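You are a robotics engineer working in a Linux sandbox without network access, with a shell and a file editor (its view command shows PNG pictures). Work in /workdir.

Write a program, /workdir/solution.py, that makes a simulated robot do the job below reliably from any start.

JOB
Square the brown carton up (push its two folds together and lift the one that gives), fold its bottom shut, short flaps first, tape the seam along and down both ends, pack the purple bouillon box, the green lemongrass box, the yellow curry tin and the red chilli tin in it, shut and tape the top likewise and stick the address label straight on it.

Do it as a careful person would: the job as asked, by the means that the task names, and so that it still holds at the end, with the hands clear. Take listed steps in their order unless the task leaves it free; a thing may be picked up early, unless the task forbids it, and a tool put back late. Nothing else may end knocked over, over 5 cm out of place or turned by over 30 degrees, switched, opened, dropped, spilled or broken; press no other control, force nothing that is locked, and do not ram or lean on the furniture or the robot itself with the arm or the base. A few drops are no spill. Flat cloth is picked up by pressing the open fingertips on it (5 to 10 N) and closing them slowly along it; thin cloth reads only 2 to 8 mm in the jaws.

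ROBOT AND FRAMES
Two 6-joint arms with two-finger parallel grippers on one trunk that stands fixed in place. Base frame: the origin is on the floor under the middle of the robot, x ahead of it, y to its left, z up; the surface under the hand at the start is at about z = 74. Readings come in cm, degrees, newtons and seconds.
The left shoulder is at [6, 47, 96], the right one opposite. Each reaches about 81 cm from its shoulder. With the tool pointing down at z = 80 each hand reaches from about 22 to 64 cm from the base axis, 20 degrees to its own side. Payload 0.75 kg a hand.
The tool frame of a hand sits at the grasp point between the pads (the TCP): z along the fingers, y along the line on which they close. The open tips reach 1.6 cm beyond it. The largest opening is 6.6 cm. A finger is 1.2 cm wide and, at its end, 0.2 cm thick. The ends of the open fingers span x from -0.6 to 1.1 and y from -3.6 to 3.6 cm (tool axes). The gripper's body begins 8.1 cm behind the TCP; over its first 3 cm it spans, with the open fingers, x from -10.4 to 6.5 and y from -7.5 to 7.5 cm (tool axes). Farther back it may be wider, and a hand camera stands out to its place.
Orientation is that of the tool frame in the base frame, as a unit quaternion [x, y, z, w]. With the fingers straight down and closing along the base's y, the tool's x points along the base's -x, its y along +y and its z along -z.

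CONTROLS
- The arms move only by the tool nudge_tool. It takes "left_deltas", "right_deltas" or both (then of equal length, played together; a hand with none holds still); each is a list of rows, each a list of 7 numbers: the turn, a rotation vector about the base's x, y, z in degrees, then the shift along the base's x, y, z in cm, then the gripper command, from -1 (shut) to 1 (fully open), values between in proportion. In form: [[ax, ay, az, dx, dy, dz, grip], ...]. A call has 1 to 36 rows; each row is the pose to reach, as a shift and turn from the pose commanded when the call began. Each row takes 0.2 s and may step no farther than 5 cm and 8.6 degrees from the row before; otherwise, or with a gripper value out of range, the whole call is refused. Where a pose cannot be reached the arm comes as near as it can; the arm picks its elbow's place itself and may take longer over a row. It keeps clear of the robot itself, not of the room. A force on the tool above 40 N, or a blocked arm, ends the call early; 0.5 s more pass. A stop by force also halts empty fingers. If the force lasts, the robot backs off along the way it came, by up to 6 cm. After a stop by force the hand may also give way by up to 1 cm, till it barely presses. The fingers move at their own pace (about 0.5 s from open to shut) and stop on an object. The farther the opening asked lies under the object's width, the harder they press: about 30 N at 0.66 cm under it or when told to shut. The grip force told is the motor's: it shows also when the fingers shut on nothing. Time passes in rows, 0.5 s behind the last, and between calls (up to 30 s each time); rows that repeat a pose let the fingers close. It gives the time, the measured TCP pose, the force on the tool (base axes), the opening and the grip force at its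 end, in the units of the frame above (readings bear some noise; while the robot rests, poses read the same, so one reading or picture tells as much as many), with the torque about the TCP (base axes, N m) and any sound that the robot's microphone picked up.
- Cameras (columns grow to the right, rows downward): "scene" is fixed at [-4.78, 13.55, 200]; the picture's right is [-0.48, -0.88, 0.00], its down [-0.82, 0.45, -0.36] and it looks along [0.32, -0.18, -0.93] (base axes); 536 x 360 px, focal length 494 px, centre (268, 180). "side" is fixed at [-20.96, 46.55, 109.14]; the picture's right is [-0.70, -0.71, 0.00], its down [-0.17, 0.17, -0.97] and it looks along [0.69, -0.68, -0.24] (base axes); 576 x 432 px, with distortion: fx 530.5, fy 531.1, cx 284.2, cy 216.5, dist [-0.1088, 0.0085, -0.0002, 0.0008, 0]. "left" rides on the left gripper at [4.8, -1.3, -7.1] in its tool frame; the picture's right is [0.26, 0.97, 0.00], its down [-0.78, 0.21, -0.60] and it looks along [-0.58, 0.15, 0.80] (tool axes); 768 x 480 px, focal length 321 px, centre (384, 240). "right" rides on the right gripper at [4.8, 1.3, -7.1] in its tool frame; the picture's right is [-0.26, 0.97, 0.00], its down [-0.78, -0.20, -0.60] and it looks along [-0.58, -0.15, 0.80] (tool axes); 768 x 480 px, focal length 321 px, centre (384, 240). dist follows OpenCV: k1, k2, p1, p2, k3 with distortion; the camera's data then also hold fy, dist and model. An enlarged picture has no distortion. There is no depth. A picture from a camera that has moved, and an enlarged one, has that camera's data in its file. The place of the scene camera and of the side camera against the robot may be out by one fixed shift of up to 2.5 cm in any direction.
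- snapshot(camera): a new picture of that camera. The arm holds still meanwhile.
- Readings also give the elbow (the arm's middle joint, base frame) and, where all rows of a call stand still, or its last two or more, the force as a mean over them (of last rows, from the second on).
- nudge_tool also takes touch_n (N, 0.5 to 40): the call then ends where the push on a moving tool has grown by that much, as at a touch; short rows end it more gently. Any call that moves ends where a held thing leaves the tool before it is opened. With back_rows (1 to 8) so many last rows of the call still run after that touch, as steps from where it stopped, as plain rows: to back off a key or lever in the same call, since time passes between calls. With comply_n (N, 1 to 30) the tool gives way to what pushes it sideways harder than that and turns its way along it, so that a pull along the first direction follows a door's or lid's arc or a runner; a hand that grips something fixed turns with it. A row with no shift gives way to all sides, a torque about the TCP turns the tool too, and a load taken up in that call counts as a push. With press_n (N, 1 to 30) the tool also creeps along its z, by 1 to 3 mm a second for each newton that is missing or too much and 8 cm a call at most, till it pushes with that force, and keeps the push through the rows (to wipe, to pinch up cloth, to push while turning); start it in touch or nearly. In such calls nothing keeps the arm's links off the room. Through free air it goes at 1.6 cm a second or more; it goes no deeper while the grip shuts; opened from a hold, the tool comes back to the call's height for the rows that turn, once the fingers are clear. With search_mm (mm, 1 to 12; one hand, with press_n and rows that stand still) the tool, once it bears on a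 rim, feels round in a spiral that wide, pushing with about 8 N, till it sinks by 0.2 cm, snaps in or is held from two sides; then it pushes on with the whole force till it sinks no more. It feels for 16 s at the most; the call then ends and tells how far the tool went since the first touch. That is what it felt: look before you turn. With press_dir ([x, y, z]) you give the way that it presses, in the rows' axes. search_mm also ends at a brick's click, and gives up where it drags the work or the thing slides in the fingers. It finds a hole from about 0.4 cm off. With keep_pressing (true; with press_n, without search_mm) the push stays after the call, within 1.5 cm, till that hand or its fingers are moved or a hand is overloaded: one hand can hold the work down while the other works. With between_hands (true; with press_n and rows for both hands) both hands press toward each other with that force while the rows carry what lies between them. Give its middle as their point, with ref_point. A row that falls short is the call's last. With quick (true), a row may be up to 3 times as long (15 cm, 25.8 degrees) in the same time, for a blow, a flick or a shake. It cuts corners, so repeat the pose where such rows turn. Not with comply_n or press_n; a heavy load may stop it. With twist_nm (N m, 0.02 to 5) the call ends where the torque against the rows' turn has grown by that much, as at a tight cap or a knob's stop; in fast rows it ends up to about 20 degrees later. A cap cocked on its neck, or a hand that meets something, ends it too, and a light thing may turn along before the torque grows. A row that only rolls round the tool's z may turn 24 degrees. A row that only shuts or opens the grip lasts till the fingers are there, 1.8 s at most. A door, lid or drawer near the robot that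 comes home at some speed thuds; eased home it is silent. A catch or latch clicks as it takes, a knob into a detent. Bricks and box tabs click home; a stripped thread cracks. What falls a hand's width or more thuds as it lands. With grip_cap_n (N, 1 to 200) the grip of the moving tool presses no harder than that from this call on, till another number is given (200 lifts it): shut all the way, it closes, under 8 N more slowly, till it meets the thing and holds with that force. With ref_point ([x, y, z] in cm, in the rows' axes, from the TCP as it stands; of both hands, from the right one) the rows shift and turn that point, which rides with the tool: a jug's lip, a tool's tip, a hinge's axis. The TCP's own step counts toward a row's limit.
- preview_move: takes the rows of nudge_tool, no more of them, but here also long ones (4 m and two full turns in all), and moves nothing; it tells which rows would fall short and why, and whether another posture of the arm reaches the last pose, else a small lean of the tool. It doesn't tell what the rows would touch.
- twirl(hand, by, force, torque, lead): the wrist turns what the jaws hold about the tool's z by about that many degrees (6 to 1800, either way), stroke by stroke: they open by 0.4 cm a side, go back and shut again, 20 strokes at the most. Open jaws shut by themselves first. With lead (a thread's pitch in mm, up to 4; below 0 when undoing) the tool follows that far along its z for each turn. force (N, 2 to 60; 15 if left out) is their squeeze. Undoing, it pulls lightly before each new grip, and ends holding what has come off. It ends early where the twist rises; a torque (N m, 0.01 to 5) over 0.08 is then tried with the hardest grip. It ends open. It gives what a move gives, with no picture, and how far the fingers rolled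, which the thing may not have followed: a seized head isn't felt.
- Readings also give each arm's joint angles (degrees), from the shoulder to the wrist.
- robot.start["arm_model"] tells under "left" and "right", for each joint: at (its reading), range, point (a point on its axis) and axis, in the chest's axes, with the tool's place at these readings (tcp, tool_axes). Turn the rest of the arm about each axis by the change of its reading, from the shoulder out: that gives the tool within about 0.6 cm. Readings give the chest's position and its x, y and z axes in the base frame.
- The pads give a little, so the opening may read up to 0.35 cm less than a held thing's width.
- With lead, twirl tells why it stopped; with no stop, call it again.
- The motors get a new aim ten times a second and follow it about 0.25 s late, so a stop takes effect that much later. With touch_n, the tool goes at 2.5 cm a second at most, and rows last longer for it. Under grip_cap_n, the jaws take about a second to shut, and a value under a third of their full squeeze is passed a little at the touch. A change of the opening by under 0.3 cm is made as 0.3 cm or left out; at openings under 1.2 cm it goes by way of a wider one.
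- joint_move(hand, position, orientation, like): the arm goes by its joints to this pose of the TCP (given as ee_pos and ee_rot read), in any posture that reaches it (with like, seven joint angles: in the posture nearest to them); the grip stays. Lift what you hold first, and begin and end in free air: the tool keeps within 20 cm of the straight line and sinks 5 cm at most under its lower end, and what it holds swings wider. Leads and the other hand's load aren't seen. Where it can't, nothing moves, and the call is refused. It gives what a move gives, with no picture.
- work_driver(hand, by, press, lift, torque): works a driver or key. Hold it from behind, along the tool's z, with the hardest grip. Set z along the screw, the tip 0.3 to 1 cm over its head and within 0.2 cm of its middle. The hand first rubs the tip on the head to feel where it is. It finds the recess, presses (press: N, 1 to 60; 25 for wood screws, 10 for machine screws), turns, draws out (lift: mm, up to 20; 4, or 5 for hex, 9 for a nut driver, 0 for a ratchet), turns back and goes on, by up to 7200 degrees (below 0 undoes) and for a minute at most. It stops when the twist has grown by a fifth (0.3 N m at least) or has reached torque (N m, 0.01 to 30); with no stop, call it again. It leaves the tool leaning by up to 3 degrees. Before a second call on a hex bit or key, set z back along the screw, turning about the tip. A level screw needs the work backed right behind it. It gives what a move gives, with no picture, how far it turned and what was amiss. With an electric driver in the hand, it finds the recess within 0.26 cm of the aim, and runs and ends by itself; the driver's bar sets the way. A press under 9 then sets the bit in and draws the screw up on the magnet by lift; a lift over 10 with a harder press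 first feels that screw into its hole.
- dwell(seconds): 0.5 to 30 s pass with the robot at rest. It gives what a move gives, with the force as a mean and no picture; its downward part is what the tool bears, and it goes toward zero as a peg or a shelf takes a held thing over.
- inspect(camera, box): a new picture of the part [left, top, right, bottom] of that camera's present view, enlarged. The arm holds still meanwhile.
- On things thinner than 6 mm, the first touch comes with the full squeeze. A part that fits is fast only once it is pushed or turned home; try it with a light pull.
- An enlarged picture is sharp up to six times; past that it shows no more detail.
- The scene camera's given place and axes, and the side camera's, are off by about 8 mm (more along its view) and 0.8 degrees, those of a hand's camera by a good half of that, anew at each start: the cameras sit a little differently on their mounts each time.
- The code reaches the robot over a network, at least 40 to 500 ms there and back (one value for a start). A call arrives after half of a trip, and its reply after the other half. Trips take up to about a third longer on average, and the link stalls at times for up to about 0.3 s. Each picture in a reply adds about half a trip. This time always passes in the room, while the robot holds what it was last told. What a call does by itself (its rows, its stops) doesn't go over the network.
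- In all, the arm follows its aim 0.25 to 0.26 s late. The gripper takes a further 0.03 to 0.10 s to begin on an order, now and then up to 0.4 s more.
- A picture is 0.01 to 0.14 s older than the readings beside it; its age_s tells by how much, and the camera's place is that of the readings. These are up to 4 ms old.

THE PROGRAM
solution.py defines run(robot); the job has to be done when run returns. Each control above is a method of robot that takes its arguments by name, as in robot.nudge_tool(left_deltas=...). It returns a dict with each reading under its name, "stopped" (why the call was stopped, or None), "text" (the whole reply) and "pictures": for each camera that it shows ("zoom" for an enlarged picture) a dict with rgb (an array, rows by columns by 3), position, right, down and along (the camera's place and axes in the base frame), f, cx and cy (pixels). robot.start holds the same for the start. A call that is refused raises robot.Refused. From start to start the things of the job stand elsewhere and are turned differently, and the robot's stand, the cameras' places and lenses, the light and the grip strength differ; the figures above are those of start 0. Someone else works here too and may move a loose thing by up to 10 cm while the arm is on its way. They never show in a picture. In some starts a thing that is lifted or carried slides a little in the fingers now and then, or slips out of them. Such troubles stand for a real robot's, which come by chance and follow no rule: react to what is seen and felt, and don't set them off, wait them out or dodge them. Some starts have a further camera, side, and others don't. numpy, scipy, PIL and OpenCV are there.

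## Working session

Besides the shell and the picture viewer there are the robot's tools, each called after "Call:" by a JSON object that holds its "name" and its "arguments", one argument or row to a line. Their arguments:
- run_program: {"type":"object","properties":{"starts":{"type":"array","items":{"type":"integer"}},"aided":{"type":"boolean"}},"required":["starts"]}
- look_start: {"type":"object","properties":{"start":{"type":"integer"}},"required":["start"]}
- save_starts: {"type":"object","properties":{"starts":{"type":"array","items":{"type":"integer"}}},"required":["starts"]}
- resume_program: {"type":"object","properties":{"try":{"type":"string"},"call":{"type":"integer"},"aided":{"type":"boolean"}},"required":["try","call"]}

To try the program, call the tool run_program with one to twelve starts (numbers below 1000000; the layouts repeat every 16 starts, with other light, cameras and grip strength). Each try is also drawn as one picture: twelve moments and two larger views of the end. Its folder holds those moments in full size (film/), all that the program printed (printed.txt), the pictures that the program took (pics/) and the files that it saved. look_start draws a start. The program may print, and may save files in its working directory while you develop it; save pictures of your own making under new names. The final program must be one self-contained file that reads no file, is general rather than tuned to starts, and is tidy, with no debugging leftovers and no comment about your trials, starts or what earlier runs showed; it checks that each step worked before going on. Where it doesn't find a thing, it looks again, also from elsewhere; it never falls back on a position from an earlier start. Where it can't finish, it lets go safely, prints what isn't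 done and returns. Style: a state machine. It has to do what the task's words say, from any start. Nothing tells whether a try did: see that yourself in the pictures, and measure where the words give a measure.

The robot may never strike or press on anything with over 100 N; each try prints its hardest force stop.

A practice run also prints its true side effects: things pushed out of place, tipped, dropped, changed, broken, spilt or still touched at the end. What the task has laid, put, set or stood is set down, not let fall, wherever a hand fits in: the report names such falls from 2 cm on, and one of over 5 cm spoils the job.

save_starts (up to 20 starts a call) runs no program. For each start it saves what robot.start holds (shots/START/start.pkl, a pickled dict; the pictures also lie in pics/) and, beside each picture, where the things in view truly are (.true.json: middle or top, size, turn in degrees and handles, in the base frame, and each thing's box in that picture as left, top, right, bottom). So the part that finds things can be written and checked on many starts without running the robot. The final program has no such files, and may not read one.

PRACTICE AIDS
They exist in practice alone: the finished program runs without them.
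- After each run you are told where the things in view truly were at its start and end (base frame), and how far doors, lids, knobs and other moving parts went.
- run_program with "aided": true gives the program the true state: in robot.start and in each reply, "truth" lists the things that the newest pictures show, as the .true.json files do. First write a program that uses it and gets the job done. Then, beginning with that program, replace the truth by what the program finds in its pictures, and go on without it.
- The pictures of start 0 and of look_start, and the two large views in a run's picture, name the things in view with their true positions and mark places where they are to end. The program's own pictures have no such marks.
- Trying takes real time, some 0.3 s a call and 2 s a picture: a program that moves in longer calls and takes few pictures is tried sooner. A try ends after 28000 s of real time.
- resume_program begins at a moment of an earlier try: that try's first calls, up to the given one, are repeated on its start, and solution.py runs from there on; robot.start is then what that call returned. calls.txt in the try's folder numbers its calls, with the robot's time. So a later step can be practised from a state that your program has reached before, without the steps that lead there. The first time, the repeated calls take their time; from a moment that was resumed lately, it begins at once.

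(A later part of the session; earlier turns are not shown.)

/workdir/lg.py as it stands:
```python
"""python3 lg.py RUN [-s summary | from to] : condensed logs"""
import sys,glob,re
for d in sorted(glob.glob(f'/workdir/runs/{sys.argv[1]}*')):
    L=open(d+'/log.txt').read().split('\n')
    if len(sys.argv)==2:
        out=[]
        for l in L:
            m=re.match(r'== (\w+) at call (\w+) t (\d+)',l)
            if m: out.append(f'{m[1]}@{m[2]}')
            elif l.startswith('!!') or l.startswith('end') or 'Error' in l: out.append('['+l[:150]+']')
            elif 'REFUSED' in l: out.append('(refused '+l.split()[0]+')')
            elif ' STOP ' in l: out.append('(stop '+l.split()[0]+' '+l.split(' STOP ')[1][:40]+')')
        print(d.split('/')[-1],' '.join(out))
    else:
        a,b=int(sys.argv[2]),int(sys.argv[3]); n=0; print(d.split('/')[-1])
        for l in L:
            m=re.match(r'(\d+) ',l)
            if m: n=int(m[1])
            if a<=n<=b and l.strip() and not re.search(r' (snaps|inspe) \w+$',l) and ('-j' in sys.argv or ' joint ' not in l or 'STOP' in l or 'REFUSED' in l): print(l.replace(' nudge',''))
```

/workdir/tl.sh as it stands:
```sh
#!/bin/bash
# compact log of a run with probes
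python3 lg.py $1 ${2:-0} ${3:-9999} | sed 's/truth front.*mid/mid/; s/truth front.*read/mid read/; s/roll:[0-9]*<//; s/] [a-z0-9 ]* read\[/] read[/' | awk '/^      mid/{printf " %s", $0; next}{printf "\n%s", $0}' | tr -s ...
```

```bash
cd /workdir; cat src/p2_arms.py
```

```text
# ---------------------------------------------------------------------- arms

LIMITS = np.array([[-175, 175], [-104, 70], [24, 178], [-175, 175], [-105, 126], [-175, 175]], float)
UPPER_ARM, FOREARM, HAND = np.hypot(6, 30), 30.0, 20.0
ELBOW_KINK = np.degrees(np.arctan2(6, 30))
TOOL_AXES = np.column_stack([-Z, Y, X])
PARKED = V(-40, -25, 120, 0, 50, 0)
FURNITURE = [block(np.eye(4), (-50, 150), (-150, 150), (0, TABLE)),
             block(np.eye(4), (-30, 19), (-150, 150), (0, 85)),
             block(np.eye(4), (19, 150), (-150, -56), (0, 83)),
             block(np.eye(4), (19, 150), (36, 150), (0, 83))]


def hand_points(sign, width):
    """Points on the fingers, their rail, the wrist, the camera and its counterpart (tool frame)."""
    fingers = [(sx * (0.55 + 0.33 * d if d < 7 else 2.0), sy * (width / 2 + y), TIP - d)
               for d in (0, 1.5, 3, 4.5, 6.4, 8.5) for sx in (1, -1) for sy in (1, -1)
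               for y in (0.07 * max(0, d - 1.5), min(2.6, 0.2 + 0.37 * d))]
    return np.vstack([fingers, grid((-3, 2.7), (-7.5, 7.5), (-11, -8.1), (3, 8, 2)), grid((-3.5, 2), (-2.5, 2.5), (-22, -11), (2, 2, 5)),
                      grid((4.3, 6.5), (-1.3 * sign - 1.2, -1.3 * sign + 1.2), (-9.5, -7)),
                      grid((-11.5, -5), (-2.3, 2.3), (-14, -9), (4, 3, 2))])


class Arm:
    """One arm. All of its poses and joint angles are true ones: the readings plus the calibrated offsets."""

    def __init__(self, hands, side):
        self.hands, self.side, self.sign = hands, side, 1 if side == 'left' else -1
        self.shoulder = V(6, 47 * self.sign, 96)
        self.base = [block(pose(p=self.shoulder), (-11, 11), (-11, 11), (-30, 14), 11)]
        self.offset = np.zeros(6)
        self.shapes = [hand_points(self.sign, w) for w in range(8)]
        self.held = np.zeros((0, 3))
        self.jaws = OPEN
        # Per big joint: the way it last ran, its sag and dead band, and the doubt about those two.
        self.way = np.zeros(3)
        self.slack = np.array([[0, 0.12], [-0.5, 0.65], [-0.2, 0.38]])
        self.doubt = np.array([np.diag(d) for d in ((0.05, 0.005), (0.2, 0.05), (0.2, 0.03))])

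    def read(self, reply):
        self.reading = np.delete(V(*reply[self.side + '_joint angles']), 2)
        self.read_pose = pose(Rotation.from_quat(reply[self.side + '_ee_rot']).as_matrix(), reply[self.side + '_ee_pos'])
        self.force = V(*reply[self.side + '_wrist_force'])
        self.moment = V(*reply[self.side + '_moment']) * 100
        self.width = reply[self.side + '_grip_width']

    def resume(self):
        """Take the present pose as the commanded one, as the robot does after a stop."""
        self.command, self.goal, self.way = self.read_pose, self.pose, np.zeros(3)

    @property
    def q(self):
        return self.reading + self.offset

    @property
    def pose(self):
        return self.correction(self.reading, self.offset) @ self.read_pose

    @property
    def tip(self):
        return at(self.pose, (0, 0, TIP))

    @property
    def lag(self):
        return self.goal[:3, 3] - self.pose[:3, 3]

    def correction(self, reading, offset):
        return self.forward(reading + offset) @ inv(self.forward(reading))

    def chain(self, q):
        """Tool pose, elbow and wrist."""
        R = turn(Z, -self.sign * q[0]) @ turn(Y, q[1])
        elbow = self.shoulder + R @ V(6, 0, 30)
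        R = R @ turn(Y, q[2] - 90)
        wrist = elbow + R[:, 0] * FOREARM
        R = R @ turn(X, -self.sign * q[3]) @ turn(Y, q[4]) @ turn(X, -self.sign * q[5])
        return pose(R @ TOOL_AXES, wrist + R[:, 0] * HAND), elbow, wrist

    def forward(self, q):
        return self.chain(q)[0]

    def postures(self, T):
        """Both wrist postures for a pose; out of reach the elbow lies beyond its limit."""
        w = T[:3, 3] - HAND * T[:3, 2] - self.shoulder
        d = np.clip(norm(w), 5, UPPER_ARM + FOREARM - 0.02)
        corner = lambda a, b, c: np.degrees(np.arccos((a * a + b * b - c * c) / (2 * a * b)))
        q1 = bearing((w[2], np.hypot(w[0], w[1]))) - corner(UPPER_ARM, d, FOREARM) - ELBOW_KINK
        q2 = 180 - corner(UPPER_ARM, FOREARM, d) + ELBOW_KINK
        R = (turn(Z, bearing(w)) @ turn(Y, q1 + q2 - 90)).T @ T[:3, :3] @ TOOL_AXES.T
        bend = np.degrees(np.arccos(np.clip(R[0, 0], -1, 1)))
        return [V(-self.sign * bearing(w), q1, q2, -self.sign * bearing((-f * R[2, 0], f * R[1, 0])), f * bend,
                  -self.sign * bearing((f * R[0, 2], f * R[0, 1]))) for f in (1, -1)]

    def margin(self, q):
        """Degrees to the nearest joint limit or to the straight wrist."""
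        q = q - self.offset
        return min((q - LIMITS[:, 0]).min(), (LIMITS[:, 1] - q).min(), abs(q[4]) - 6)

    def track(self, poses, q):
        """The joint angles that carry on from q through the poses."""
        out = []
        for T in poses:
            q = q + min((wrap(p - q) for p in self.postures(T)), key=lambda d: np.abs(d).sum())
            out.append(q)
        return out

    def plan(self, path):
        """The margin and the first joint angles of the best posture for a path."""
        poses = dense(path)
        ways = [(min(map(self.margin, self.track(poses, q))), q) for q in self.postures(path[0])]
        return max(ways, key=lambda w: min(w[0], 10) - np.abs(w[1] - self.q).sum() / 200)

    def choose(self, options, path_of):
        """Of several options the one whose path is followed best."""
        def worth(option):
            path = path_of(option)
            margin, q = self.plan(path)
            room = distance(FURNITURE[1:], np.vstack([at(T, self.shapes[-1]) for T in path])).min()
            return min(margin, 12) + 4 * min(room - 1, 0) - np.abs(q - self.q).sum() / 100
        return max(options, key=worth)

    def look_pose(self, eye, target, up):
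        """The tool pose that sets the camera at eye, looking at target."""
        R = aim(target - eye, up) @ aim(V(-0.58, 0.15 * self.sign, 0.8), X).T
        return pose(R, eye - R @ V(4.8, -1.3 * self.sign, -7.1))

    def body(self, q, width=None):
        """Points on the arm and on what it holds, and their radii."""
        T, elbow, wrist = self.chain(q)
        t = np.linspace(0, 1, 8)[:, None]
        links = np.vstack([wrist + t * (elbow - wrist), wrist + t[:3] * (T[:3, 3] - wrist), elbow + t[:5] * (self.shoulder - elbow)])
        hand = np.vstack([self.shapes[int(np.clip(round(self.width if width is None else width), 0, 7))], self.held])
        return np.vstack([at(T, hand), links]), np.r_[np.zeros(len(hand)), np.full(len(links), 3.5)]

    def lead(self, path):
        """Commands that carry the joints through their dead band onto the wanted poses."""
        track, out = self.track([self.goal] + path, self.q), []
        for before, q in zip(track, track[1:]):
            self.way = np.clip(self.way + (q - before)[:3] / 0.08, -1, 1)
            T = self.forward(q - self.offset + np.r_[self.slack[:, 0] + self.slack[:, 1] * self.way, 0, 0, 0])
            last = out[-1] if out else self.command
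            out.append(blend(last, T, 1 / max(1, *gap(last, T) / (4.9, 8.4))))
        return out

    def learn(self, before):
        """Update sag and dead band from where a free move came to rest."""
        now = self.postures(self.read_pose)[0]
        miss = self.postures(self.command)[0] - now
        for j in range(3):
            h = V(1, self.way[j])
            error = miss[j] - h @ self.slack[j]
            if abs(h[1]) == 1 and (self.reading[j] - before[j]) * h[1] > 0.3 and abs(error) < 1.2:
                P = self.doubt[j] + np.diag([0.02, 0.0005])
                gain = P @ h / (h @ P @ h + 0.04)
                self.slack[j] += gain * error
                self.doubt[j] = P - np.outer(gain, h @ P)

    def play(self, path, jaws, **how):
        self.hands.play({self: path}, {self: jaws}, **how)

    def move(self, path, jaws=None, **how):
        self.hands.move({self: path}, {} if jaws is None else {self: jaws}, **how)

    def shift(self, d, **how):
        self.move(shifted(self.goal, d), **how)

    def grip(self, jaws, hold=1, **how):
        self.move(self.goal, jaws, hold=hold, loaded=True, **how)

    def settle(self, T, times=2):
        """Correct the goal until the hand truly stands at T."""
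        for _ in range(times):
            error = T[:3, 3] - self.pose[:3, 3]
            if norm(error) > 0.12:
                self.shift(0.8 * error, loaded=True)

    def feel(self, d, most, step=0.35):
        """Step along d until the hand stays behind; gives its pose at the touch."""
        behind = np.clip(self.lag @ d, -0.2, 0.2)
        for _ in range(int(most / step) + 1):
            last = self.pose[:3, 3]
            self.shift(d * step, loaded=True)
            if (self.pose[:3, 3] - last) @ d < step / 2 and (self.lag @ d - behind > 0.45 or -self.force @ d > 11):
                return self.pose
        raise Trouble('felt nothing where a surface should be')

    def swing(self, q, splits=2):
        """Go to a posture by the joints, in shorter legs if the robot refuses; tells whether it got there."""
        T, like = self.forward(q - self.offset), np.insert(q - self.offset, 2, 0)
        try:
            reply = self.hands.call('joint_move', hand=self.side, position=T[:3, 3].tolist(), like=like.tolist(),
                                    orientation=Rotation.from_matrix(T[:3, :3]).as_quat().tolist())
        except self.hands.robot.Refused:
            return splits > 0 and all(self.swing(x, splits - 1) for x in ((self.q + q) / 2, q))
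        self.resume()
        self.doubt[:, 0, 0] += (0.02, 0.4, 0.2)
        if reply['stopped']:
            raise Trouble(reply['stopped'])
        self.command = T
        return True

    def travel(self, q):
        if not any(all(self.swing(x) for x in self.hands.route(self, q, detour=k > 0)) for k in range(5)):
            raise Trouble(f'the {self.side} arm found no way')

    def goto(self, path):
        """Go to the first pose of a path, clear of everything, in a posture that can follow the rest."""
        margin, q = self.plan(path)
        if margin < 0:
            raise Trouble(f'out of the {self.side} arm\'s reach')
        self.travel(q)


class Hands:
    """Both arms, and the obstacles that they keep clear of."""

    def __init__(self, robot):
        self.robot, self.obstacles, self.rng = robot, {}, np.random.default_rng(1)
        self.arms = self.left, self.right = Arm(self, 'left'), Arm(self, 'right')
        for arm in self.arms:
            arm.read(robot.start)
            arm.resume()

    def call(self, name, **args):
        reply = getattr(self.robot, name)(**args)
        for arm in self.arms:
            if arm.side + '_ee_pos' in reply:
                arm.read(reply)
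        return reply

    def play(self, paths, jaws=None, loaded=False, carrying=False, **options):
        """One row per pose. loaded: the hands bear on something. carrying: losing a held thing is trouble."""
        n = max(map(len, paths.values()))
        padded = lambda rows: (list(rows) + [rows[-1]] * n)[:n]
        paths = {arm: padded(path) for arm, path in paths.items()}
        jaws = {arm: padded(np.atleast_1d((jaws or {}).get(arm, arm.jaws))) for arm in paths}
        first, restarts, heard = 0, 0, ''
        while first < n:
            last, rows, before = min(n, first + 36), {}, {arm: arm.reading for arm in paths}
            for arm, path in paths.items():
                C, led = arm.command, arm.lead(path[first:last])
                rows[arm.side + '_deltas'] = [
                    np.r_[rotvec(T[:3, :3] @ C[:3, :3].T), T[:3, 3] - C[:3, 3], np.clip(2 * w / OPEN - 1, -1, 1)].tolist()
                    for T, w in zip(led, jaws[arm][first:last])]
                arm.command, arm.goal, arm.jaws = led[-1], path[last - 1], jaws[arm][last - 1]
            reply = self.call('nudge_tool', **rows, **options)
            stopped, heard = reply['stopped'], heard + str(reply.get('heard'))
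            for arm in paths:
                if stopped or 'short' in reply['text']:
                    arm.resume()
                elif not loaded:
                    arm.learn(before[arm])
            if stopped:
                if carrying or 'held thing' not in stopped:
                    raise Trouble(stopped)
                restarts += 1
                if restarts > 2:
                    break
                last = min(range(first, last), key=lambda i: sum(gap(paths[arm][i], arm.pose) @ (1, 0.25) for arm in paths))
            first = last
        self.heard = heard

    def move(self, goals, jaws=None, cm=3.0, deg=6.5, hold=1, **how):
        """Straight through each hand's waypoints, all hands in step."""
        goals = {arm: [arm.goal] + (g if isinstance(g, list) else [g]) for arm, g in goals.items()}
        for arm in jaws or {}:
            goals.setdefault(arm, [arm.goal, arm.goal])
        paths = {arm: [] for arm in goals}
        for i in range(max(map(len, goals.values())) - 1):
            legs = {arm: (g[min(i, len(g) - 1)], g[min(i + 1, len(g) - 1)]) for arm, g in goals.items()}
            n = max(steps_between(A, B, cm, deg) for A, B in legs.values())
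            for arm, (A, B) in legs.items():
                paths[arm] += [blend(A, B, (k + 1) / n) for k in range(n)]
        self.play({arm: path + path[-1:] * hold for arm, path in paths.items()}, jaws, **how)

    def blocks(self, skip=()):
        return [b for name, blocks in self.obstacles.items() if name not in skip for b in blocks]

    def room(self, arm, q, blocks=None, width=None):
        """Clearance of a posture from the furniture, the arm's own base and the blocks (by default all things)."""
        points, radii = arm.body(q, width)
        things = FURNITURE + (self.blocks() if blocks is None else blocks)
        return min((distance(things, points) - radii).min(), distance(arm.base, points[radii == 0]).min())

    def allows(self, arm, path, blocks=None, width=None, room=0.35):
        """Whether an arm can follow a path and has room at its waypoints."""
        if max(norm(T[:3, 3] - HAND * T[:3, 2] - arm.shoulder) for T in path) > UPPER_ARM + FOREARM - 1:
            return False
        margin, q = arm.plan(path)
        return margin > 4 and all(self.room(arm, x, blocks, width) > room for x in arm.track(path, q))

    def route(self, arm, b, detour, want=3.0):
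        """Joint waypoints to the posture b that keep clear of everything, the other arm included."""
        other = self.left if arm is self.right else self.right
        peer, peer_radii = (x[::2] for x in other.body(other.q))
        a, rng = arm.q, self.rng

        def room(q):
            points, radii = arm.body(q)
            apart = np.linalg.norm(points[::2, None] - peer, axis=2) - radii[::2, None] - peer_radii
            return min(self.room(arm, q), apart.min() - 2)

        def clear(p, q, room_p, room_q):
            A, B = arm.forward(p)[:3, 3], arm.forward(q)[:3, 3]
            n = int(np.abs((q - p) * (1, 1, 1, 0.4, 0.5, 0.3)).max() / 3) + 2
            for t in sorted(np.arange(1, n) / n, key=lambda t: abs(t - 0.5)):
                x = p + (q - p) * t
                P = arm.forward(x)[:3, 3]
                if P[2] < min(A[2], B[2]) - 4 or norm(P - A - (B - A) * t) > 16:
                    return False
                if room(x) < min(want, room_p - 0.3 + 8 * t, room_q - 0.3 + 8 * (1 - t)):
                    return False
            return True

        ends = room(a), room(b)
        if not detour and clear(a, b, *ends):
            return [b]
        trees = [[a]], [[b]]
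        for tree, q, end in zip(trees, (a, b), ends):
            T = arm.forward(q)
            for z in (8, 16) if end < want + 2 else ():
                x = arm.track([shifted(T, (Z + unit(arm.shoulder - T[:3, 3]) / 4) * z)], q)[0]
                if arm.margin(x) > 4 and x[2] > 45 and room(x) > want and clear(q, x, end, 9):
                    tree.append([q, x])
        for k in range(1200):
            x = a + (b - a) * rng.uniform() + rng.normal(0, (14, 12, 14, 20, 20, 20)) * (0.5 + k % 400 / 150) - (8, 12, 0, 0, 0, 0)
            if arm.margin(x) < 4 or x[2] < 55 or x[0] > 85 or room(x) < want + 0.5:
                continue
            links = []
            for tree, end in zip(trees, ends):
                near = sorted(tree[1:], key=lambda way: np.abs(way[-1] - x).sum())[:3]
                links.append(next((way for way in tree[:1] + near if clear(way[-1], x, end if len(way) == 1 else 9, 9)), None))
            if all(links):
                return links[0][1:] + [x] + links[1][::-1]
            for tree, way in zip(trees, links):
                if way:
                    tree.append(way + [x])
        raise Trouble(f'no free way for the {arm.side} arm')
```

```bash
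cd /workdir; cat src/p1_geometry.py; cat lib.py; cat build.py
```

```text
"""Erects a carton, tapes its bottom, packs it, tapes its top and labels it.

Lengths are in cm and angles in degrees; a pose is a 4 x 4 matrix in the base frame.
The job is a state machine (class Job). It first calibrates both arms and the scene
camera against the flat carton and then works from models fitted to the pictures.
"""
from itertools import combinations

import cv2
import numpy as np
from scipy.spatial.transform import Rotation

X, Y, Z = np.eye(3)
TABLE = 74.0
TIP = 1.6
OPEN = 6.6


class Trouble(Exception):
    """A step did not work."""


# ------------------------------------------------------------------ geometry

def V(*values):
    return np.array(values, float)


def norm(v):
    return float(np.linalg.norm(v))


def unit(v):
    return np.asarray(v, float) / max(norm(v), 1e-9)


def sind(a):
    return np.sin(np.radians(a))


def cosd(a):
    return np.cos(np.radians(a))


def wrap(a):
    return (a + 180) % 360 - 180


def heading(a):
    return V(cosd(a), sind(a), 0)


def bearing(v):
    return float(np.degrees(np.arctan2(v[1], v[0])))


def tilt(toward, a):
    """Straight down, swung by a toward a level direction."""
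    return unit(toward) * sind(a) - Z * cosd(a)


def turn(axis, a):
    x, y, z = unit(axis)
    K = np.array([[0, -z, y], [z, 0, -x], [-y, x, 0]])
    return np.eye(3) + sind(a) * K + (1 - cosd(a)) * K @ K


def spin(v):
    return turn(v, norm(v))


def rotvec(R):
    return np.degrees(Rotation.from_matrix(R).as_rotvec())


def aim(z, x):
    """Axes with this z, and with x as near as can be to the given one."""
    z = unit(z)
    y = unit(np.cross(z, x))
    return np.column_stack([np.cross(y, z), y, z])


def pose(R=np.eye(3), p=(0, 0, 0)):
    T = np.eye(4)
    T[:3, :3], T[:3, 3] = R, p
    return T


def on_table(x, y, yaw):
    return pose(turn(Z, yaw), (x, y, TABLE))


def place_of(T):
    return V(T[0, 3], T[1, 3], bearing(T[:3, 0]))


def tip_pose(R, p, side=0.0):
    """Tool pose that puts the fingertip at tool y = side on the point p."""
    return pose(R, p - R @ V(0, side, TIP))


def nudged(x, pivot):
    """The motion by the shift x[:3] and the rotation vector x[3:6] about a pivot."""
    R = spin(x[3:6])
    return pose(R, pivot + x[:3] - R @ pivot)


def inv(T):
    return pose(T[:3, :3].T, -T[:3, :3].T @ T[:3, 3])


def at(T, p):
    return np.asarray(p, float) @ T[:3, :3].T + T[:3, 3]


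def shifted(T, d):
    return pose(T[:3, :3], T[:3, 3] + d)


def blend(A, B, t):
    return pose(spin(rotvec(B[:3, :3] @ A[:3, :3].T) * t) @ A[:3, :3], A[:3, 3] * (1 - t) + B[:3, 3] * t)


def gap(A, B):
    """Distance and angle between two poses."""
    cosine = (np.trace(B[:3, :3] @ A[:3, :3].T) - 1) / 2
    return V(norm(A[:3, 3] - B[:3, 3]), np.degrees(np.arccos(np.clip(cosine, -1, 1))))


def steps_between(A, B, cm, deg):
    return max(1, int(np.ceil(max(gap(A, B) / (cm, deg)) - 1e-6)))


def dense(poses, cm=3.0, deg=8.0):
    out = poses[:1]
    for A, B in zip(poses, poses[1:]):
        n = steps_between(A, B, cm, deg)
        out += [blend(A, B, (k + 1) / n) for k in range(n)]
    return out


def grid(x, y, z, n=2):
    """Points that fill a box, n along each axis; with n = 2 its corners."""
    return np.stack(np.meshgrid(*[np.linspace(*r, k) for r, k in zip((x, y, z), np.resize(n, 3))]), -1).reshape(-1, 3)


def drum(x, y, radius, z):
    """Corners of an upright cylinder."""
    return np.array([heading(a) * radius + (x, y, h) for a in range(0, 360, 20) for h in z])


def block(T, x, y, z, rounding=0.0):
    """An obstacle: the ranges x, y and z in the frame T, its upright edges rounded."""
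    ranges = np.array([x, y, z], float)
    return inv(T @ pose(p=ranges.mean(1))), np.diff(ranges)[:, 0] / 2 - (rounding, rounding, 0), rounding


def distance(blocks, points):
    """Signed distance of each point from the nearest block."""
    signed = lambda a, b: np.hypot(np.maximum(a, 0), np.maximum(b, 0)) + np.minimum(np.maximum(a, b), 0)
    out = np.full(len(points), 99.0)
    for T, half, rounding in blocks:
        x, y, z = (np.abs(at(T, points)) - half).T
        out = np.minimum(out, signed(signed(x, y) - rounding, z))
    return out
"""exec the parts into one namespace: from lib import *"""
import glob,os,sys,pickle,json,time
for _f in sorted(glob.glob('/workdir/src/p*.py')): exec(compile(open(_f).read(),_f,'exec'),globals())
np.set_printoptions(precision=2,suppress=True,linewidth=170)
def load_pic(path):
    p=json.load(open(path.replace('.png','.json'))); p={k:(np.array(v,float) if isinstance(v,list) else v) for k,v in p.items()}
    p['rgb']=cv2.imread(path)[...,::-1].copy(); return p
def drawn(view,solids,colour=None):
    im=np.ascontiguousarray(view.rgb[...,::-1]); S=view.local(np.array(solids))
    for uv,W in view.outlines(S).values(): cv2.polylines(im,[np.round(uv*8).astype(np.int32)],True,(255,200,0),1,cv2.LINE_AA,3)
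    r=colour and view.rim(S)
    if r:
        st=np.maximum(r[4],.9); f,g,h=find_edges(view.tint(colour),view.hidden(colour),r[2],r[3]*st[:,None],5); hit=g&(np.abs(f*st/r[4])<2.5)
        for p,a,b in zip(r[2],hit,h):
            if a or not b: cv2.circle(im,tuple(np.round(p).astype(int).tolist()),2,(0,255,0) if a else (0,0,255),-1)
    return im
class _R:
    start={}; Refused=KeyError
def load_job(path):
    class U(pickle.Unpickler):
        def persistent_load(s,p): return _R if p=='robot' else globals()[p]
    h=open(path,'rb'); pickle.load(h); return U(h).load()
"""python3 build.py [final | key=value ...]"""
import sys,glob,re
src=''.join(open(f).read() for f in sorted(glob.glob('/workdir/src/p*.py')))
if sys.argv[1:]!=['final']:
    DEV={}
    for a in sys.argv[1:]:
        k,v=a.split('=',1)
        try: DEV[k]=eval(v) if k!='fix' else v
        except (NameError,SyntaxError): DEV[k]=v
    job=src[src.index('class Job(Bench)'):]
    states=sorted(n for n in set(re.findall(r"'(\w+)'",job)) if f'    def {n}(self):' in job)
    extra=open(f'/workdir/tmp/{DEV["x"]}.py').read()+'\nJob.experiment=experiment\n' if 'x' in DEV else ''
    if extra: states.append('experiment'); DEV['then']='experiment'
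    src+='\n'+extra+f'\n\nDEV = {DEV!r}\nDEV_STATES = {states!r}\n'+open('/workdir/devhook.py').read()
    print(DEV,len(states),'states')
compile(src,'solution.py','exec'); open('/workdir/solution.py','w').write(src)
import runpy,os; os.chdir('/workdir/tmp'); runpy.run_path('/workdir/solution.py')
```

```bash
cd /workdir; cat src/p5_bench.py; sed -n 1,108p src/p6_job.py
```

```text
# ----------------------------------------------------------------- the bench

class Bench:
    """What is known of the table: finds the things and moves the goods about."""

    def __init__(self, robot):
        self.hands = Hands(robot)
        self.eyes = Eyes(self.hands)
        self.left, self.right = self.hands.arms
        self.goods, self.flat, self.gun, self.label = new_things()
        self.packed, self.failed, self.box = [], [], None
        self.edge, self.border, self.work = None, None, None
        self.put_back, self.leeway = None, 0.35

    @property
    def loose(self):
        return [good for good in self.goods if good not in self.packed]

    def note(self, thing):
        self.hands.obstacles[thing.name] = thing.blocks()

    def park(self, *arms):
        for arm in arms:
            if np.abs(arm.reading - PARKED).max() > 5:
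                arm.travel(PARKED + arm.offset)

    def peek(self, arm, target, sides):
        """A hand camera's picture of a point, from one of the offsets in sides."""
        poses = [arm.look_pose(target + side, target, heading(a) + Z / 5) for side in sides for a in range(0, 360, 30)]
        poses = [T for T in poses if self.hands.allows(arm, [T], room=3)]
        if not poses:
            raise Trouble('no place to look from')
        arm.goto([arm.choose(poses, lambda T: [T])])
        return self.eyes.hand(arm)

    def views(self, region, arms):
        """Pictures of a region: from the scene camera, again with the free arms out of its way, then from their cameras."""
        yield self.eyes.scene()
        self.park(*arms)
        yield self.eyes.scene()
        x0, x1, y0, y1 = region
        for y in np.interp((0.5, 0.2, 0.8), (0, 1), (y0, y1)):
            target = V((x0 + x1) / 2, y, TABLE)
            arm = min(arms, key=lambda arm: norm(arm.shoulder - target))
            yield self.peek(arm, target, [unit((arm.shoulder - target) * (1, 1, 0)) * d + Z * 38 for d in (10, 18, 26)])
            self.park(arm)

    def confirm(self, thing, view, place):
        """Measure a thing that a picture suggests at a place."""
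        if place is None:
            return False
        close = view if view.arm else self.eyes.scene(at(thing.posed(place), thing.solids))
        if thing.fit([close], place, 1.0):
            self.note(thing)
            return True
        return False

    def locate(self, things, arms):
        missing = list(things)
        for view in self.views(np.array([t.region for t in things]).mean(0), arms):
            missing = [t for t in missing if not self.confirm(t, view, t.seek(view))]
            if not missing:
                return
        raise Trouble('did not find the ' + ' and the '.join(t.name for t in missing))

    def sight(self, thing, arm):
        """A last look with the hand that is about to take a thing."""
        expected, views = thing.place, [self.eyes.hand(arm)]
        if not (thing.fit(views, expected, 0.6, 10) or thing.fit(views + [self.eyes.scene(thing.points)], expected, 0.6, 10)):
            raise Trouble(f'the {thing.name} is not where it was')
        self.note(thing)

    def see_box(self, *arms, needed=True):
        """Fit the carton to the scene camera's picture and to those of the given hands; gives the pictures."""
        views = [self.eyes.scene(self.box.points)] + [self.eyes.hand(arm) for arm in arms]
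        found = self.box.fit(views, 0.68 if needed else 0.58)
        if needed and not (found or self.box.fit([self.eyes.scene()] + views, 0.55, wide=True)):
            raise Trouble('the carton does not look as it should')
        self.note(self.box)
        return views

    # Moving the goods

    def grasps(self, good, arm, place, kinds, blocks=None):
        """The grasps (tool poses in the thing's frame) by which an arm can take a good at a place, but none that has failed twice."""
        for kind in kinds:
            for side in good.sides(20):
                K = good.grasp(side, *kind)
                T = on_table(*place) @ K
                if sum(a is arm and (gap(T, F) < (1.5, 30)).all() for a, F in self.failed) < 2 and self.can_hold(good, arm, T, blocks):
                    yield K

    def can_hold(self, good, arm, T, blocks=None):
        return self.hands.allows(arm, [shifted(T, Z * 6), T], blocks or self.hands.blocks([good.name]), good.width + 1.7, self.leeway)

    def packing_grasps(self, good, place, blocks=None):
        return self.grasps(good, self.right, place, [(30, 0), (18, 0)] if good.round else [(8, 0.7), (0, 2), (14, 0)], blocks)

    def moving_grasps(self, good, arm, place, blocks=None):
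        kinds = [(15, 0), (30, 0), (-15, 0), (-28, 0)] if good.round else [(0, 0), (15, 0), (0, 2), (28, 1), (-15, 0), (0, 0, 14), (0, 0, -14)]
        return self.grasps(good, arm, place, kinds, blocks)

    def packable(self, good, place, blocks=None):
        return next(self.packing_grasps(good, place, blocks), None) is not None

    def later_blocks(self):
        """What will stand on the table, apart from the goods, while the carton is packed."""
        box = self.box
        if not (box and box.upright):
            box = Box(self.work + Y, 90, True)
            box.flaps[[FRONT, BACK]] = -28
        return box.blocks() + self.gun.blocks() + self.label.blocks()

    def gettable(self, good, place):
        blocks = self.later_blocks()
        return self.packable(good, place, blocks) or next(self.moving_grasps(good, self.left, place, blocks), None) is not None

    def free_places(self, good, keep_clear):
        """Places on the table with room for a good, the nearest first."""
        blocks, places = self.hands.blocks([good.name]), []
        for x in np.arange(self.edge + 2.5, 60, 1.5):
            for y in np.arange(-30, 22, 1.5):
                for yaw in [0] if good.round else range(0, 180, 15):
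                    hull = at(on_table(x, y, yaw), good.hull[good.hull[:, 2] == 0] + Z)
                    if hull[:, 0].min() > self.edge - 0.5 and hull[:, 0].max() < 62 and hull[:, 1].max() < self.border:
                        room = min(distance(blocks, hull).min(), distance(keep_clear, hull).min() + 1.2)
                        if room > 1.5:
                            places.append((norm(good.place[:2] - (x, y)) - 2.5 * min(room, 4), x, y, yaw))
        return [V(*place[1:]) for place in sorted(places)]

    def plan_move(self, good, keep_clear, suits):
        """Arm, grasp and goal for moving a good to a place that suits, or None."""
        grasps = [(arm, K) for arm in self.hands.arms for K in self.moving_grasps(good, arm, good.place)]
        places = self.free_places(good, keep_clear) if grasps else []
        for spare, place in [(spare, place) for spare in (0.7, 0.2) for place in places]:
            if all(suits(place + spare * d) for d in (Y, X, -Y, -X, 0)):
                for arm, K in grasps:
                    for yaw in sorted(good.sides(40), key=lambda yaw: abs(wrap(place[2] + yaw - good.place[2]))):
                        if self.can_hold(good, arm, on_table(*place + (0, 0, yaw)) @ K):
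                            return arm, K, place + (0, 0, yaw)
        return None

    def take(self, good, arm, K):
        other = self.left if arm is self.right else self.right
        self.park(other)
        arm.grip(min(OPEN, good.width + 1.7), hold=0)
        arm.goto([shifted(good.pose @ K, Z * 6), good.pose @ K])
        arm.move(shifted(good.pose @ K, Z * 4.5))
        self.sight(good, arm)
        T = good.pose @ K
        arm.move(shifted(T, Z * 4))
        arm.settle(shifted(T, Z * 4))
        self.failed.append((arm, T))
        for z in (1.3, 0):
            lag = arm.lag[2]
            arm.shift(Z * (T[2, 3] + z - arm.pose[2, 3]), cm=1.0, loaded=True)
            if arm.lag[2] < min(lag, 0) - 0.75 and arm.pose[2, 3] - T[2, 3] > 1:
                raise Trouble(f'the hand has met something over the {good.name}')
        arm.grip(0, hold=3, grip_cap_n=22 if good.round else 12)
        if abs(arm.width - good.width) > 0.8:
            raise Trouble(f'missed the {good.name}')
        self.failed.clear()
        K = inv(good.pose) @ arm.pose
        arm.held, origin = at(inv(K), good.hull), good.place
        self.put_back = lambda: self.set_down(good, arm, K, origin)
        del self.hands.obstacles[good.name]
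        arm.shift(Z * 6, cm=2, carrying=True)

    def check_grip(self, good, arm):
        if abs(arm.width - good.width) > 0.8:
            self.put_back = None
            raise Trouble(f'lost the {good.name}')

    def release(self, good, arm):
        self.put_back, arm.held = None, np.zeros((0, 3))
        arm.grip(min(OPEN, good.width + 0.8), grip_cap_n=200)

    def set_down(self, good, arm, K, place):
        self.check_grip(good, arm)
        T = on_table(*place) @ K
        arm.goto([shifted(T, Z * 6), T])
        self.check_grip(good, arm)
        arm.move([shifted(T, Z * 1.5), shifted(T, Z * 0.7), T], cm=1.5, loaded=True, carrying=True)
        self.release(good, arm)
        good.place = place
        self.note(good)
        arm.shift(Z * 7, loaded=True)

    def move_good(self, good, arm, K, place):
        self.take(good, arm, K)
        self.set_down(good, arm, K, place)
        self.park(arm)

    def move_aside(self, good, keep_clear):
        """Take a good out of the way, to a place from which it can be packed later."""
        later = self.later_blocks() + self.hands.blocks([good.name, 'carton'])
        plan = good is self.loose[0] and self.plan_move(good, keep_clear, lambda place: self.packable(good, place, later))
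        plan = plan or self.plan_move(good, keep_clear, lambda place: self.gettable(good, place))
        if plan:
            self.move_good(good, *plan)
        return bool(plan)

    def bring_in_reach(self, good):
        """Move a good to where the right hand can take it, or else one that blocks this: aside, or first into that hand's reach."""
        keep_clear = self.box.blocks()
        hand_over = lambda good: self.plan_move(good, keep_clear, lambda place: self.packable(good, place))
        for blockers in (group for n in range(4) for group in combinations(self.loose[1:], n)):
            for other in blockers:
                del self.hands.obstacles[other.name]
            plan = hand_over(good)
            for other in blockers:
                self.note(other)
            if not plan:
                continue
            if not blockers:
                return self.move_good(good, *plan)
            wanted = [block(on_table(*place), (-7.5, 7.5), (-6, 6), (0, 5)) for place in (plan[2], good.place)]
            if any(self.move_aside(other, keep_clear + wanted) for other in blockers):
                return None
            for other in blockers:
                plan = not self.packable(other, other.place) and hand_over(other)
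                if plan:
                    return self.move_good(other, *plan)
        self.no_plan(f'no way to get at the {good.name}')

    def no_plan(self, why):
        """Give up for now; the next attempt makes do with less room round the hand."""
        self.leeway = max(0.0, self.leeway - 0.2)
        raise Trouble(why)


# ------------------------------------------------------------------- the job

TASKS = ('square the carton', 'fold its bottom', 'tape its bottom', 'pack the goods', 'fold its top', 'tape its top', 'stick the label on')
PINCH_U, SCOOP_TILT, SCOOP_DEPTH, TUBE, BENT = 13.0, 50, 2.3, 25.2, 7
GUN_ANGLE, PATIENCE = 41, 22


class Job(Bench):
    """Each state is a method that does one step, checks it and names the next state."""

    # Where to go on after trouble in a state, if not in the same one.
    AFTER_TROUBLE = dict(calibrate='survey', stand_up='make_room', square='make_room', long_flaps='short_flaps',
                         fetch_gun='hold_shut', hang_gun='hold_shut', tape='hold_shut', return_gun='check_tape', check_tape='hold_shut')

    def __init__(self, robot):
        super().__init__(robot)
        self.done, self.depth, self.gun_home, self.gun_grip, self.sag = 0, None, None, None, None

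    @property
    def labelled(self):
        return self.done == len(TASKS)

    def run(self, state='survey'):
        effort = {}
        while state:
            stage = state, self.done, len(self.packed)
            effort[stage] = effort.get(stage, 0) + 1
            if effort[stage] > PATIENCE:
                self.let_go()
                print('Not done: ' + ', '.join(TASKS[self.done:] + ('put the gun back',) * (self.gun_home is not None)) + '.')
                return
            try:
                state = getattr(self, state)()
            except (Trouble, self.hands.robot.Refused) as trouble:
                print(f'{state}: {trouble}')
                effort[stage] += 3
                self.let_go()
                state = 'fetch_gun' if self.labelled else self.AFTER_TROUBLE.get(state, state)
        print('The carton is packed, taped and labelled.')

    def let_go(self):
        """Put down what is held, open the hands and take them away; each part is tried whatever the others do."""
        def clear(arm):
            arm.held = np.zeros((0, 3))
            arm.goal = arm.pose
            arm.grip(min(OPEN, arm.width + 2.5), grip_cap_n=200)
            if self.hands.room(arm, arm.q) < 3 or arm.tip[2] < TABLE + 15:
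                back = shifted(arm.goal, -4 * arm.goal[:3, 2])
                arm.move([back, shifted(back, Z * 6)], cm=1.5, loaded=True)
        put_back, self.put_back = self.put_back, None
        for step in [put_back] * bool(put_back) + [lambda: clear(self.right), lambda: clear(self.left),
                                                   lambda: self.park(self.right), lambda: self.park(self.left)]:
            try:
                step()
            except (Trouble, self.hands.robot.Refused) as trouble:
                print(f'while letting go: {trouble}')

    # Looking round

    def survey(self):
        self.eyes.forget()
        self.hands.obstacles = {'unseen': [block(np.eye(4), (19, 85), (-100, 100), (0, 84))]}
        self.park(self.left, self.right)
        for view in self.views(self.flat.region, self.hands.arms):
            place = self.flat.seek(view)
            if place is not None:
                self.eyes.errors[30:] = place
                if self.eyes.calibrate(view if view.arm else self.eyes.scene(at(on_table(*place), FLAT_CARTON), 9), FLAT_CARTON):
                    return 'calibrate'
        raise Trouble('did not find the flat carton')

    def calibrate(self):
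        """Picture the carton from widely different postures, which shows each joint's offset."""
        middle, rng = at(on_table(*self.eyes.errors[30:]), (7.5, 0, 0)), self.hands.rng
        for arm in self.hands.arms:
            postures = []
            while len(postures) < 40:
                eye = middle + rng.uniform((max(-24, 21 - middle[0]), -25, 22), (14, 25, 38)) + Y * 8 * arm.sign
                T = arm.look_pose(eye, middle + rng.normal(0, (4, 4, 0)), heading(rng.uniform(0, 360)) + Z * rng.uniform(-0.3, 0.5))
                postures += [q for q in arm.postures(T) if arm.margin(q) > 8 and abs(q[3]) < 120 and self.hands.room(arm, q) > 5][:1]
            spread, chosen = np.array(postures) * (1, 1, 1, 0.6, 1, 0.3), [0]
            while len(chosen) < 9:
                chosen.append(int(np.linalg.norm(spread[:, None] - spread[chosen], axis=2).min(1).argmax()))
            fitted = 0
            while chosen:
                k = min(chosen, key=lambda k: np.abs(postures[k] - arm.q).sum())
                chosen.remove(k)
                arm.travel(postures[k])
                self.hands.call('dwell', seconds=0.5)
                fitted += self.eyes.calibrate(self.eyes.hand(arm, balance=True), FLAT_CARTON)
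            self.park(arm)
            if fitted < 6:
                raise Trouble(f'the {arm.side} camera\'s pictures of the carton do not agree')
        return 'take_stock'

    def take_stock(self):
        for things in ([self.flat], self.goods + [self.label], [self.gun]):
            self.locate(things, self.hands.arms)
        del self.hands.obstacles['unseen']
        self.edge = min(thing.points[:, 0].min() for thing in self.goods + [self.flat])
        self.border = min(22, max(good.points[:, 1].max() for good in self.goods) + 2.5)
        self.work = V(np.clip(self.edge + 11.5, 40, 41), -14.5, -46)
        return 'make_room'

    # Squaring the carton
```

```bash
cd /workdir; grep '^!!\|^==\|STOP' runs/129_start87/log.txt | tail -12; ./tl.sh 129_start87 766 800 170 | head -70; ls runs/129_start87 | tail -30
```

```text
== long_flaps at call 674 t 905 cpu 64
== fetch_gun at call 698 t 941 cpu 66
== hang_gun at call 709 t 962 cpu 67
== tape at call 713 t 965 cpu 67
== return_gun at call 745 t 1016 cpu 68
== check_tape at call 753 t 1044 cpu 68
== stick_label at call 766 t 1057 cpu 68
774 1064s stick_label:2031 nudge L3 tip[49 3.4 87 ] lag[-0.4 1.5 -5.4] a5 F[0 2 0] w3.50 STOP stopped in row 3 (left hand): the force on the tool passed its limit at 40 N (the readings are from after the stop); the commanded pose is now the measured one
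!! stick_label: stopped in row 3 (left hand): the force on the tool passed its limit at 40 N (the readings are from after the stop); the commanded pose is now the measured one
== stick_label at call 782 t 1073 cpu 69
== check_label at call 812 t 1123 cpu 70
!! The carton is packed, taped and labelled.

129_start87
== stick_label at call 766 t 1057 cpu 68
 fit 767_158 card share 0.86 n 201 x[41.3 -14.3 -42.1 92.3 90. 90. 90. 90. 90. 90. 89.9 89.9] sd 0.04
 truth front[46. -8.4 79.2] yaw -42.0 tilt 90 
 fit 769_159 paper share 1.00 n 94 x[55.9 8. 23.7] sd 0.05 | label [55.7, 8.0, 81.5] -66.0 t0
770 1059s stick_label:2028 L1 tip[32.8 69.8 105.1] lag[0.2 0.1 -0 ] a0 F[4 4 2] w3.50
 fit 773_160 paper share 0.94 n 81 x[56.1 8.2 23.7] sd 0.08 | label [55.7, 8.0, 81.5] -66.0 t0 | feeder [58.1, 9.0, 77.7] -66.0 t0
774 1064s stick_label:2031 L3 tip[49 3.4 87 ] lag[-0.4 1.5 -5.4] a5 F[0 2 0] w3.50 STOP stopped in row 3 (left hand): the force on the tool passed its limit at 40 N (the 
 stick_label:2031 move:329 move:441 play:422
 truth front[45.8 -9.6 79.2] yaw -40.0 tilt 90 b90 f90 l94 r95 sq88
!! stick_label: stopped in row 3 (left hand): the force on the tool passed its limit at 40 N (the readings are from after the stop); the commanded pose is now the measure
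778 1066s clear:1287<let_go:1295 R2 tip[33.3 -69.4 105.1] lag[-0 -0.1 0 ] a0 F[1 -0 -1] w6.55
779 1067s clear:1287<let_go:1295 L2 tip[49 3.4 87 ] lag[0 -0 -0] a1 F[4 -8 -4] w6.00
780 1069s clear:1290<let_go:1295 L8 tip[45.5 1.7 95.6] lag[0.1 0.3 -1 ] a2 F[-0 -1 -5] w6.00
== stick_label at call 782 t 1073 cpu 69
 fit 783_161 card share 0.89 n 232 x[41.3 -15.7 -40.6 93. 90. 90. 90. 90. 90. 90. 89.9 89.9] sd 0.03
 truth front[45.8 -9.6 79.2] yaw -40.0 tilt 90 
 fit 785_162 paper share 1.00 n 94 x[55.9 8. 23.7] sd 0.05 | label [55.7, 8.0, 81.5] -66.0 t0
786 1075s stick_label:2028 L1 tip[33.1 69.6 105.2] lag[0.2 0.2 -0.1] a0 F[4 2 1] w3.50
 fit 789_163 paper share 0.94 n 68 x[56. 8.2 24.2] sd 0.11 | label [55.7, 8.0, 81.5] -66.0 t0 | feeder [58.1, 9.0, 77.7] -66.0 t0
790 1080s stick_label:2031 L3 tip[48.4 5 81.3] lag[0.1 -0.2 0.2] a1 F[-6 11 4] w3.50
791 1081s stick_label:2032 L2 tip[48.6 4.7 81.4] lag[-0 -0 0.2] a1 F[-6 12 4] w3.50
792 1083s stick_label:2033 L5 tip[51.9 6.2 81.5] lag[0.1 0 0.2] a1 F[0 0 1] w3.50
793 1084s stick_label:2034 L2 tip[52.1 6.2 82.1] lag[-0 -0 -0.4] a1 F[-9 9 10] w0.10
794 1089s stick_label:2035 L23 tip[43.4 2.4 96.3] lag[0.1 0.1 0.2] a1 F[2 -1 -4] w0.00
795 1090s stick_label:2036 R1 tip[33.3 -69.4 105.2] lag[0 -0.1 -0.1] a0 F[1 1 0] w0.00
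 fit 800_164 card share 0.66 n 232 x[41.8 -16. -41.5 92.5 90. 90. 90. 90. 90. 90. 89.9 89.9] sd 0.04 mid[41.6 -16.1 79.2] b90 f90 l94 r95 sq88

job_261.6_short_flaps.pkl
job_323.6_long_flaps.pkl
job_353.6_fetch_gun.pkl
job_374.0_hang_gun.pkl
job_384.2_tape.pkl
job_4.9_calibrate.pkl
job_434.6_return_gun.pkl
job_462.2_check_tape.pkl
job_475.8_turn_over.pkl
job_501.1_open_top.pkl
job_548.9_pack.pkl
job_595.2_pack.pkl
job_624.0_pack.pkl
job_665.0_pack.pkl
job_693.8_pack.pkl
job_727.7_pack.pkl
job_756.9_pack.pkl
job_796.4_pack.pkl
job_81.3_make_room.pkl
job_81.3_take_stock.pkl
job_821.1_pack.pkl
job_855.5_short_flaps.pkl
job_905.4_long_flaps.pkl
job_940.8_fetch_gun.pkl
job_961.8_hang_gun.pkl
job_965.1_tape.pkl
log.txt
pics
printed.txt
solution.py
```

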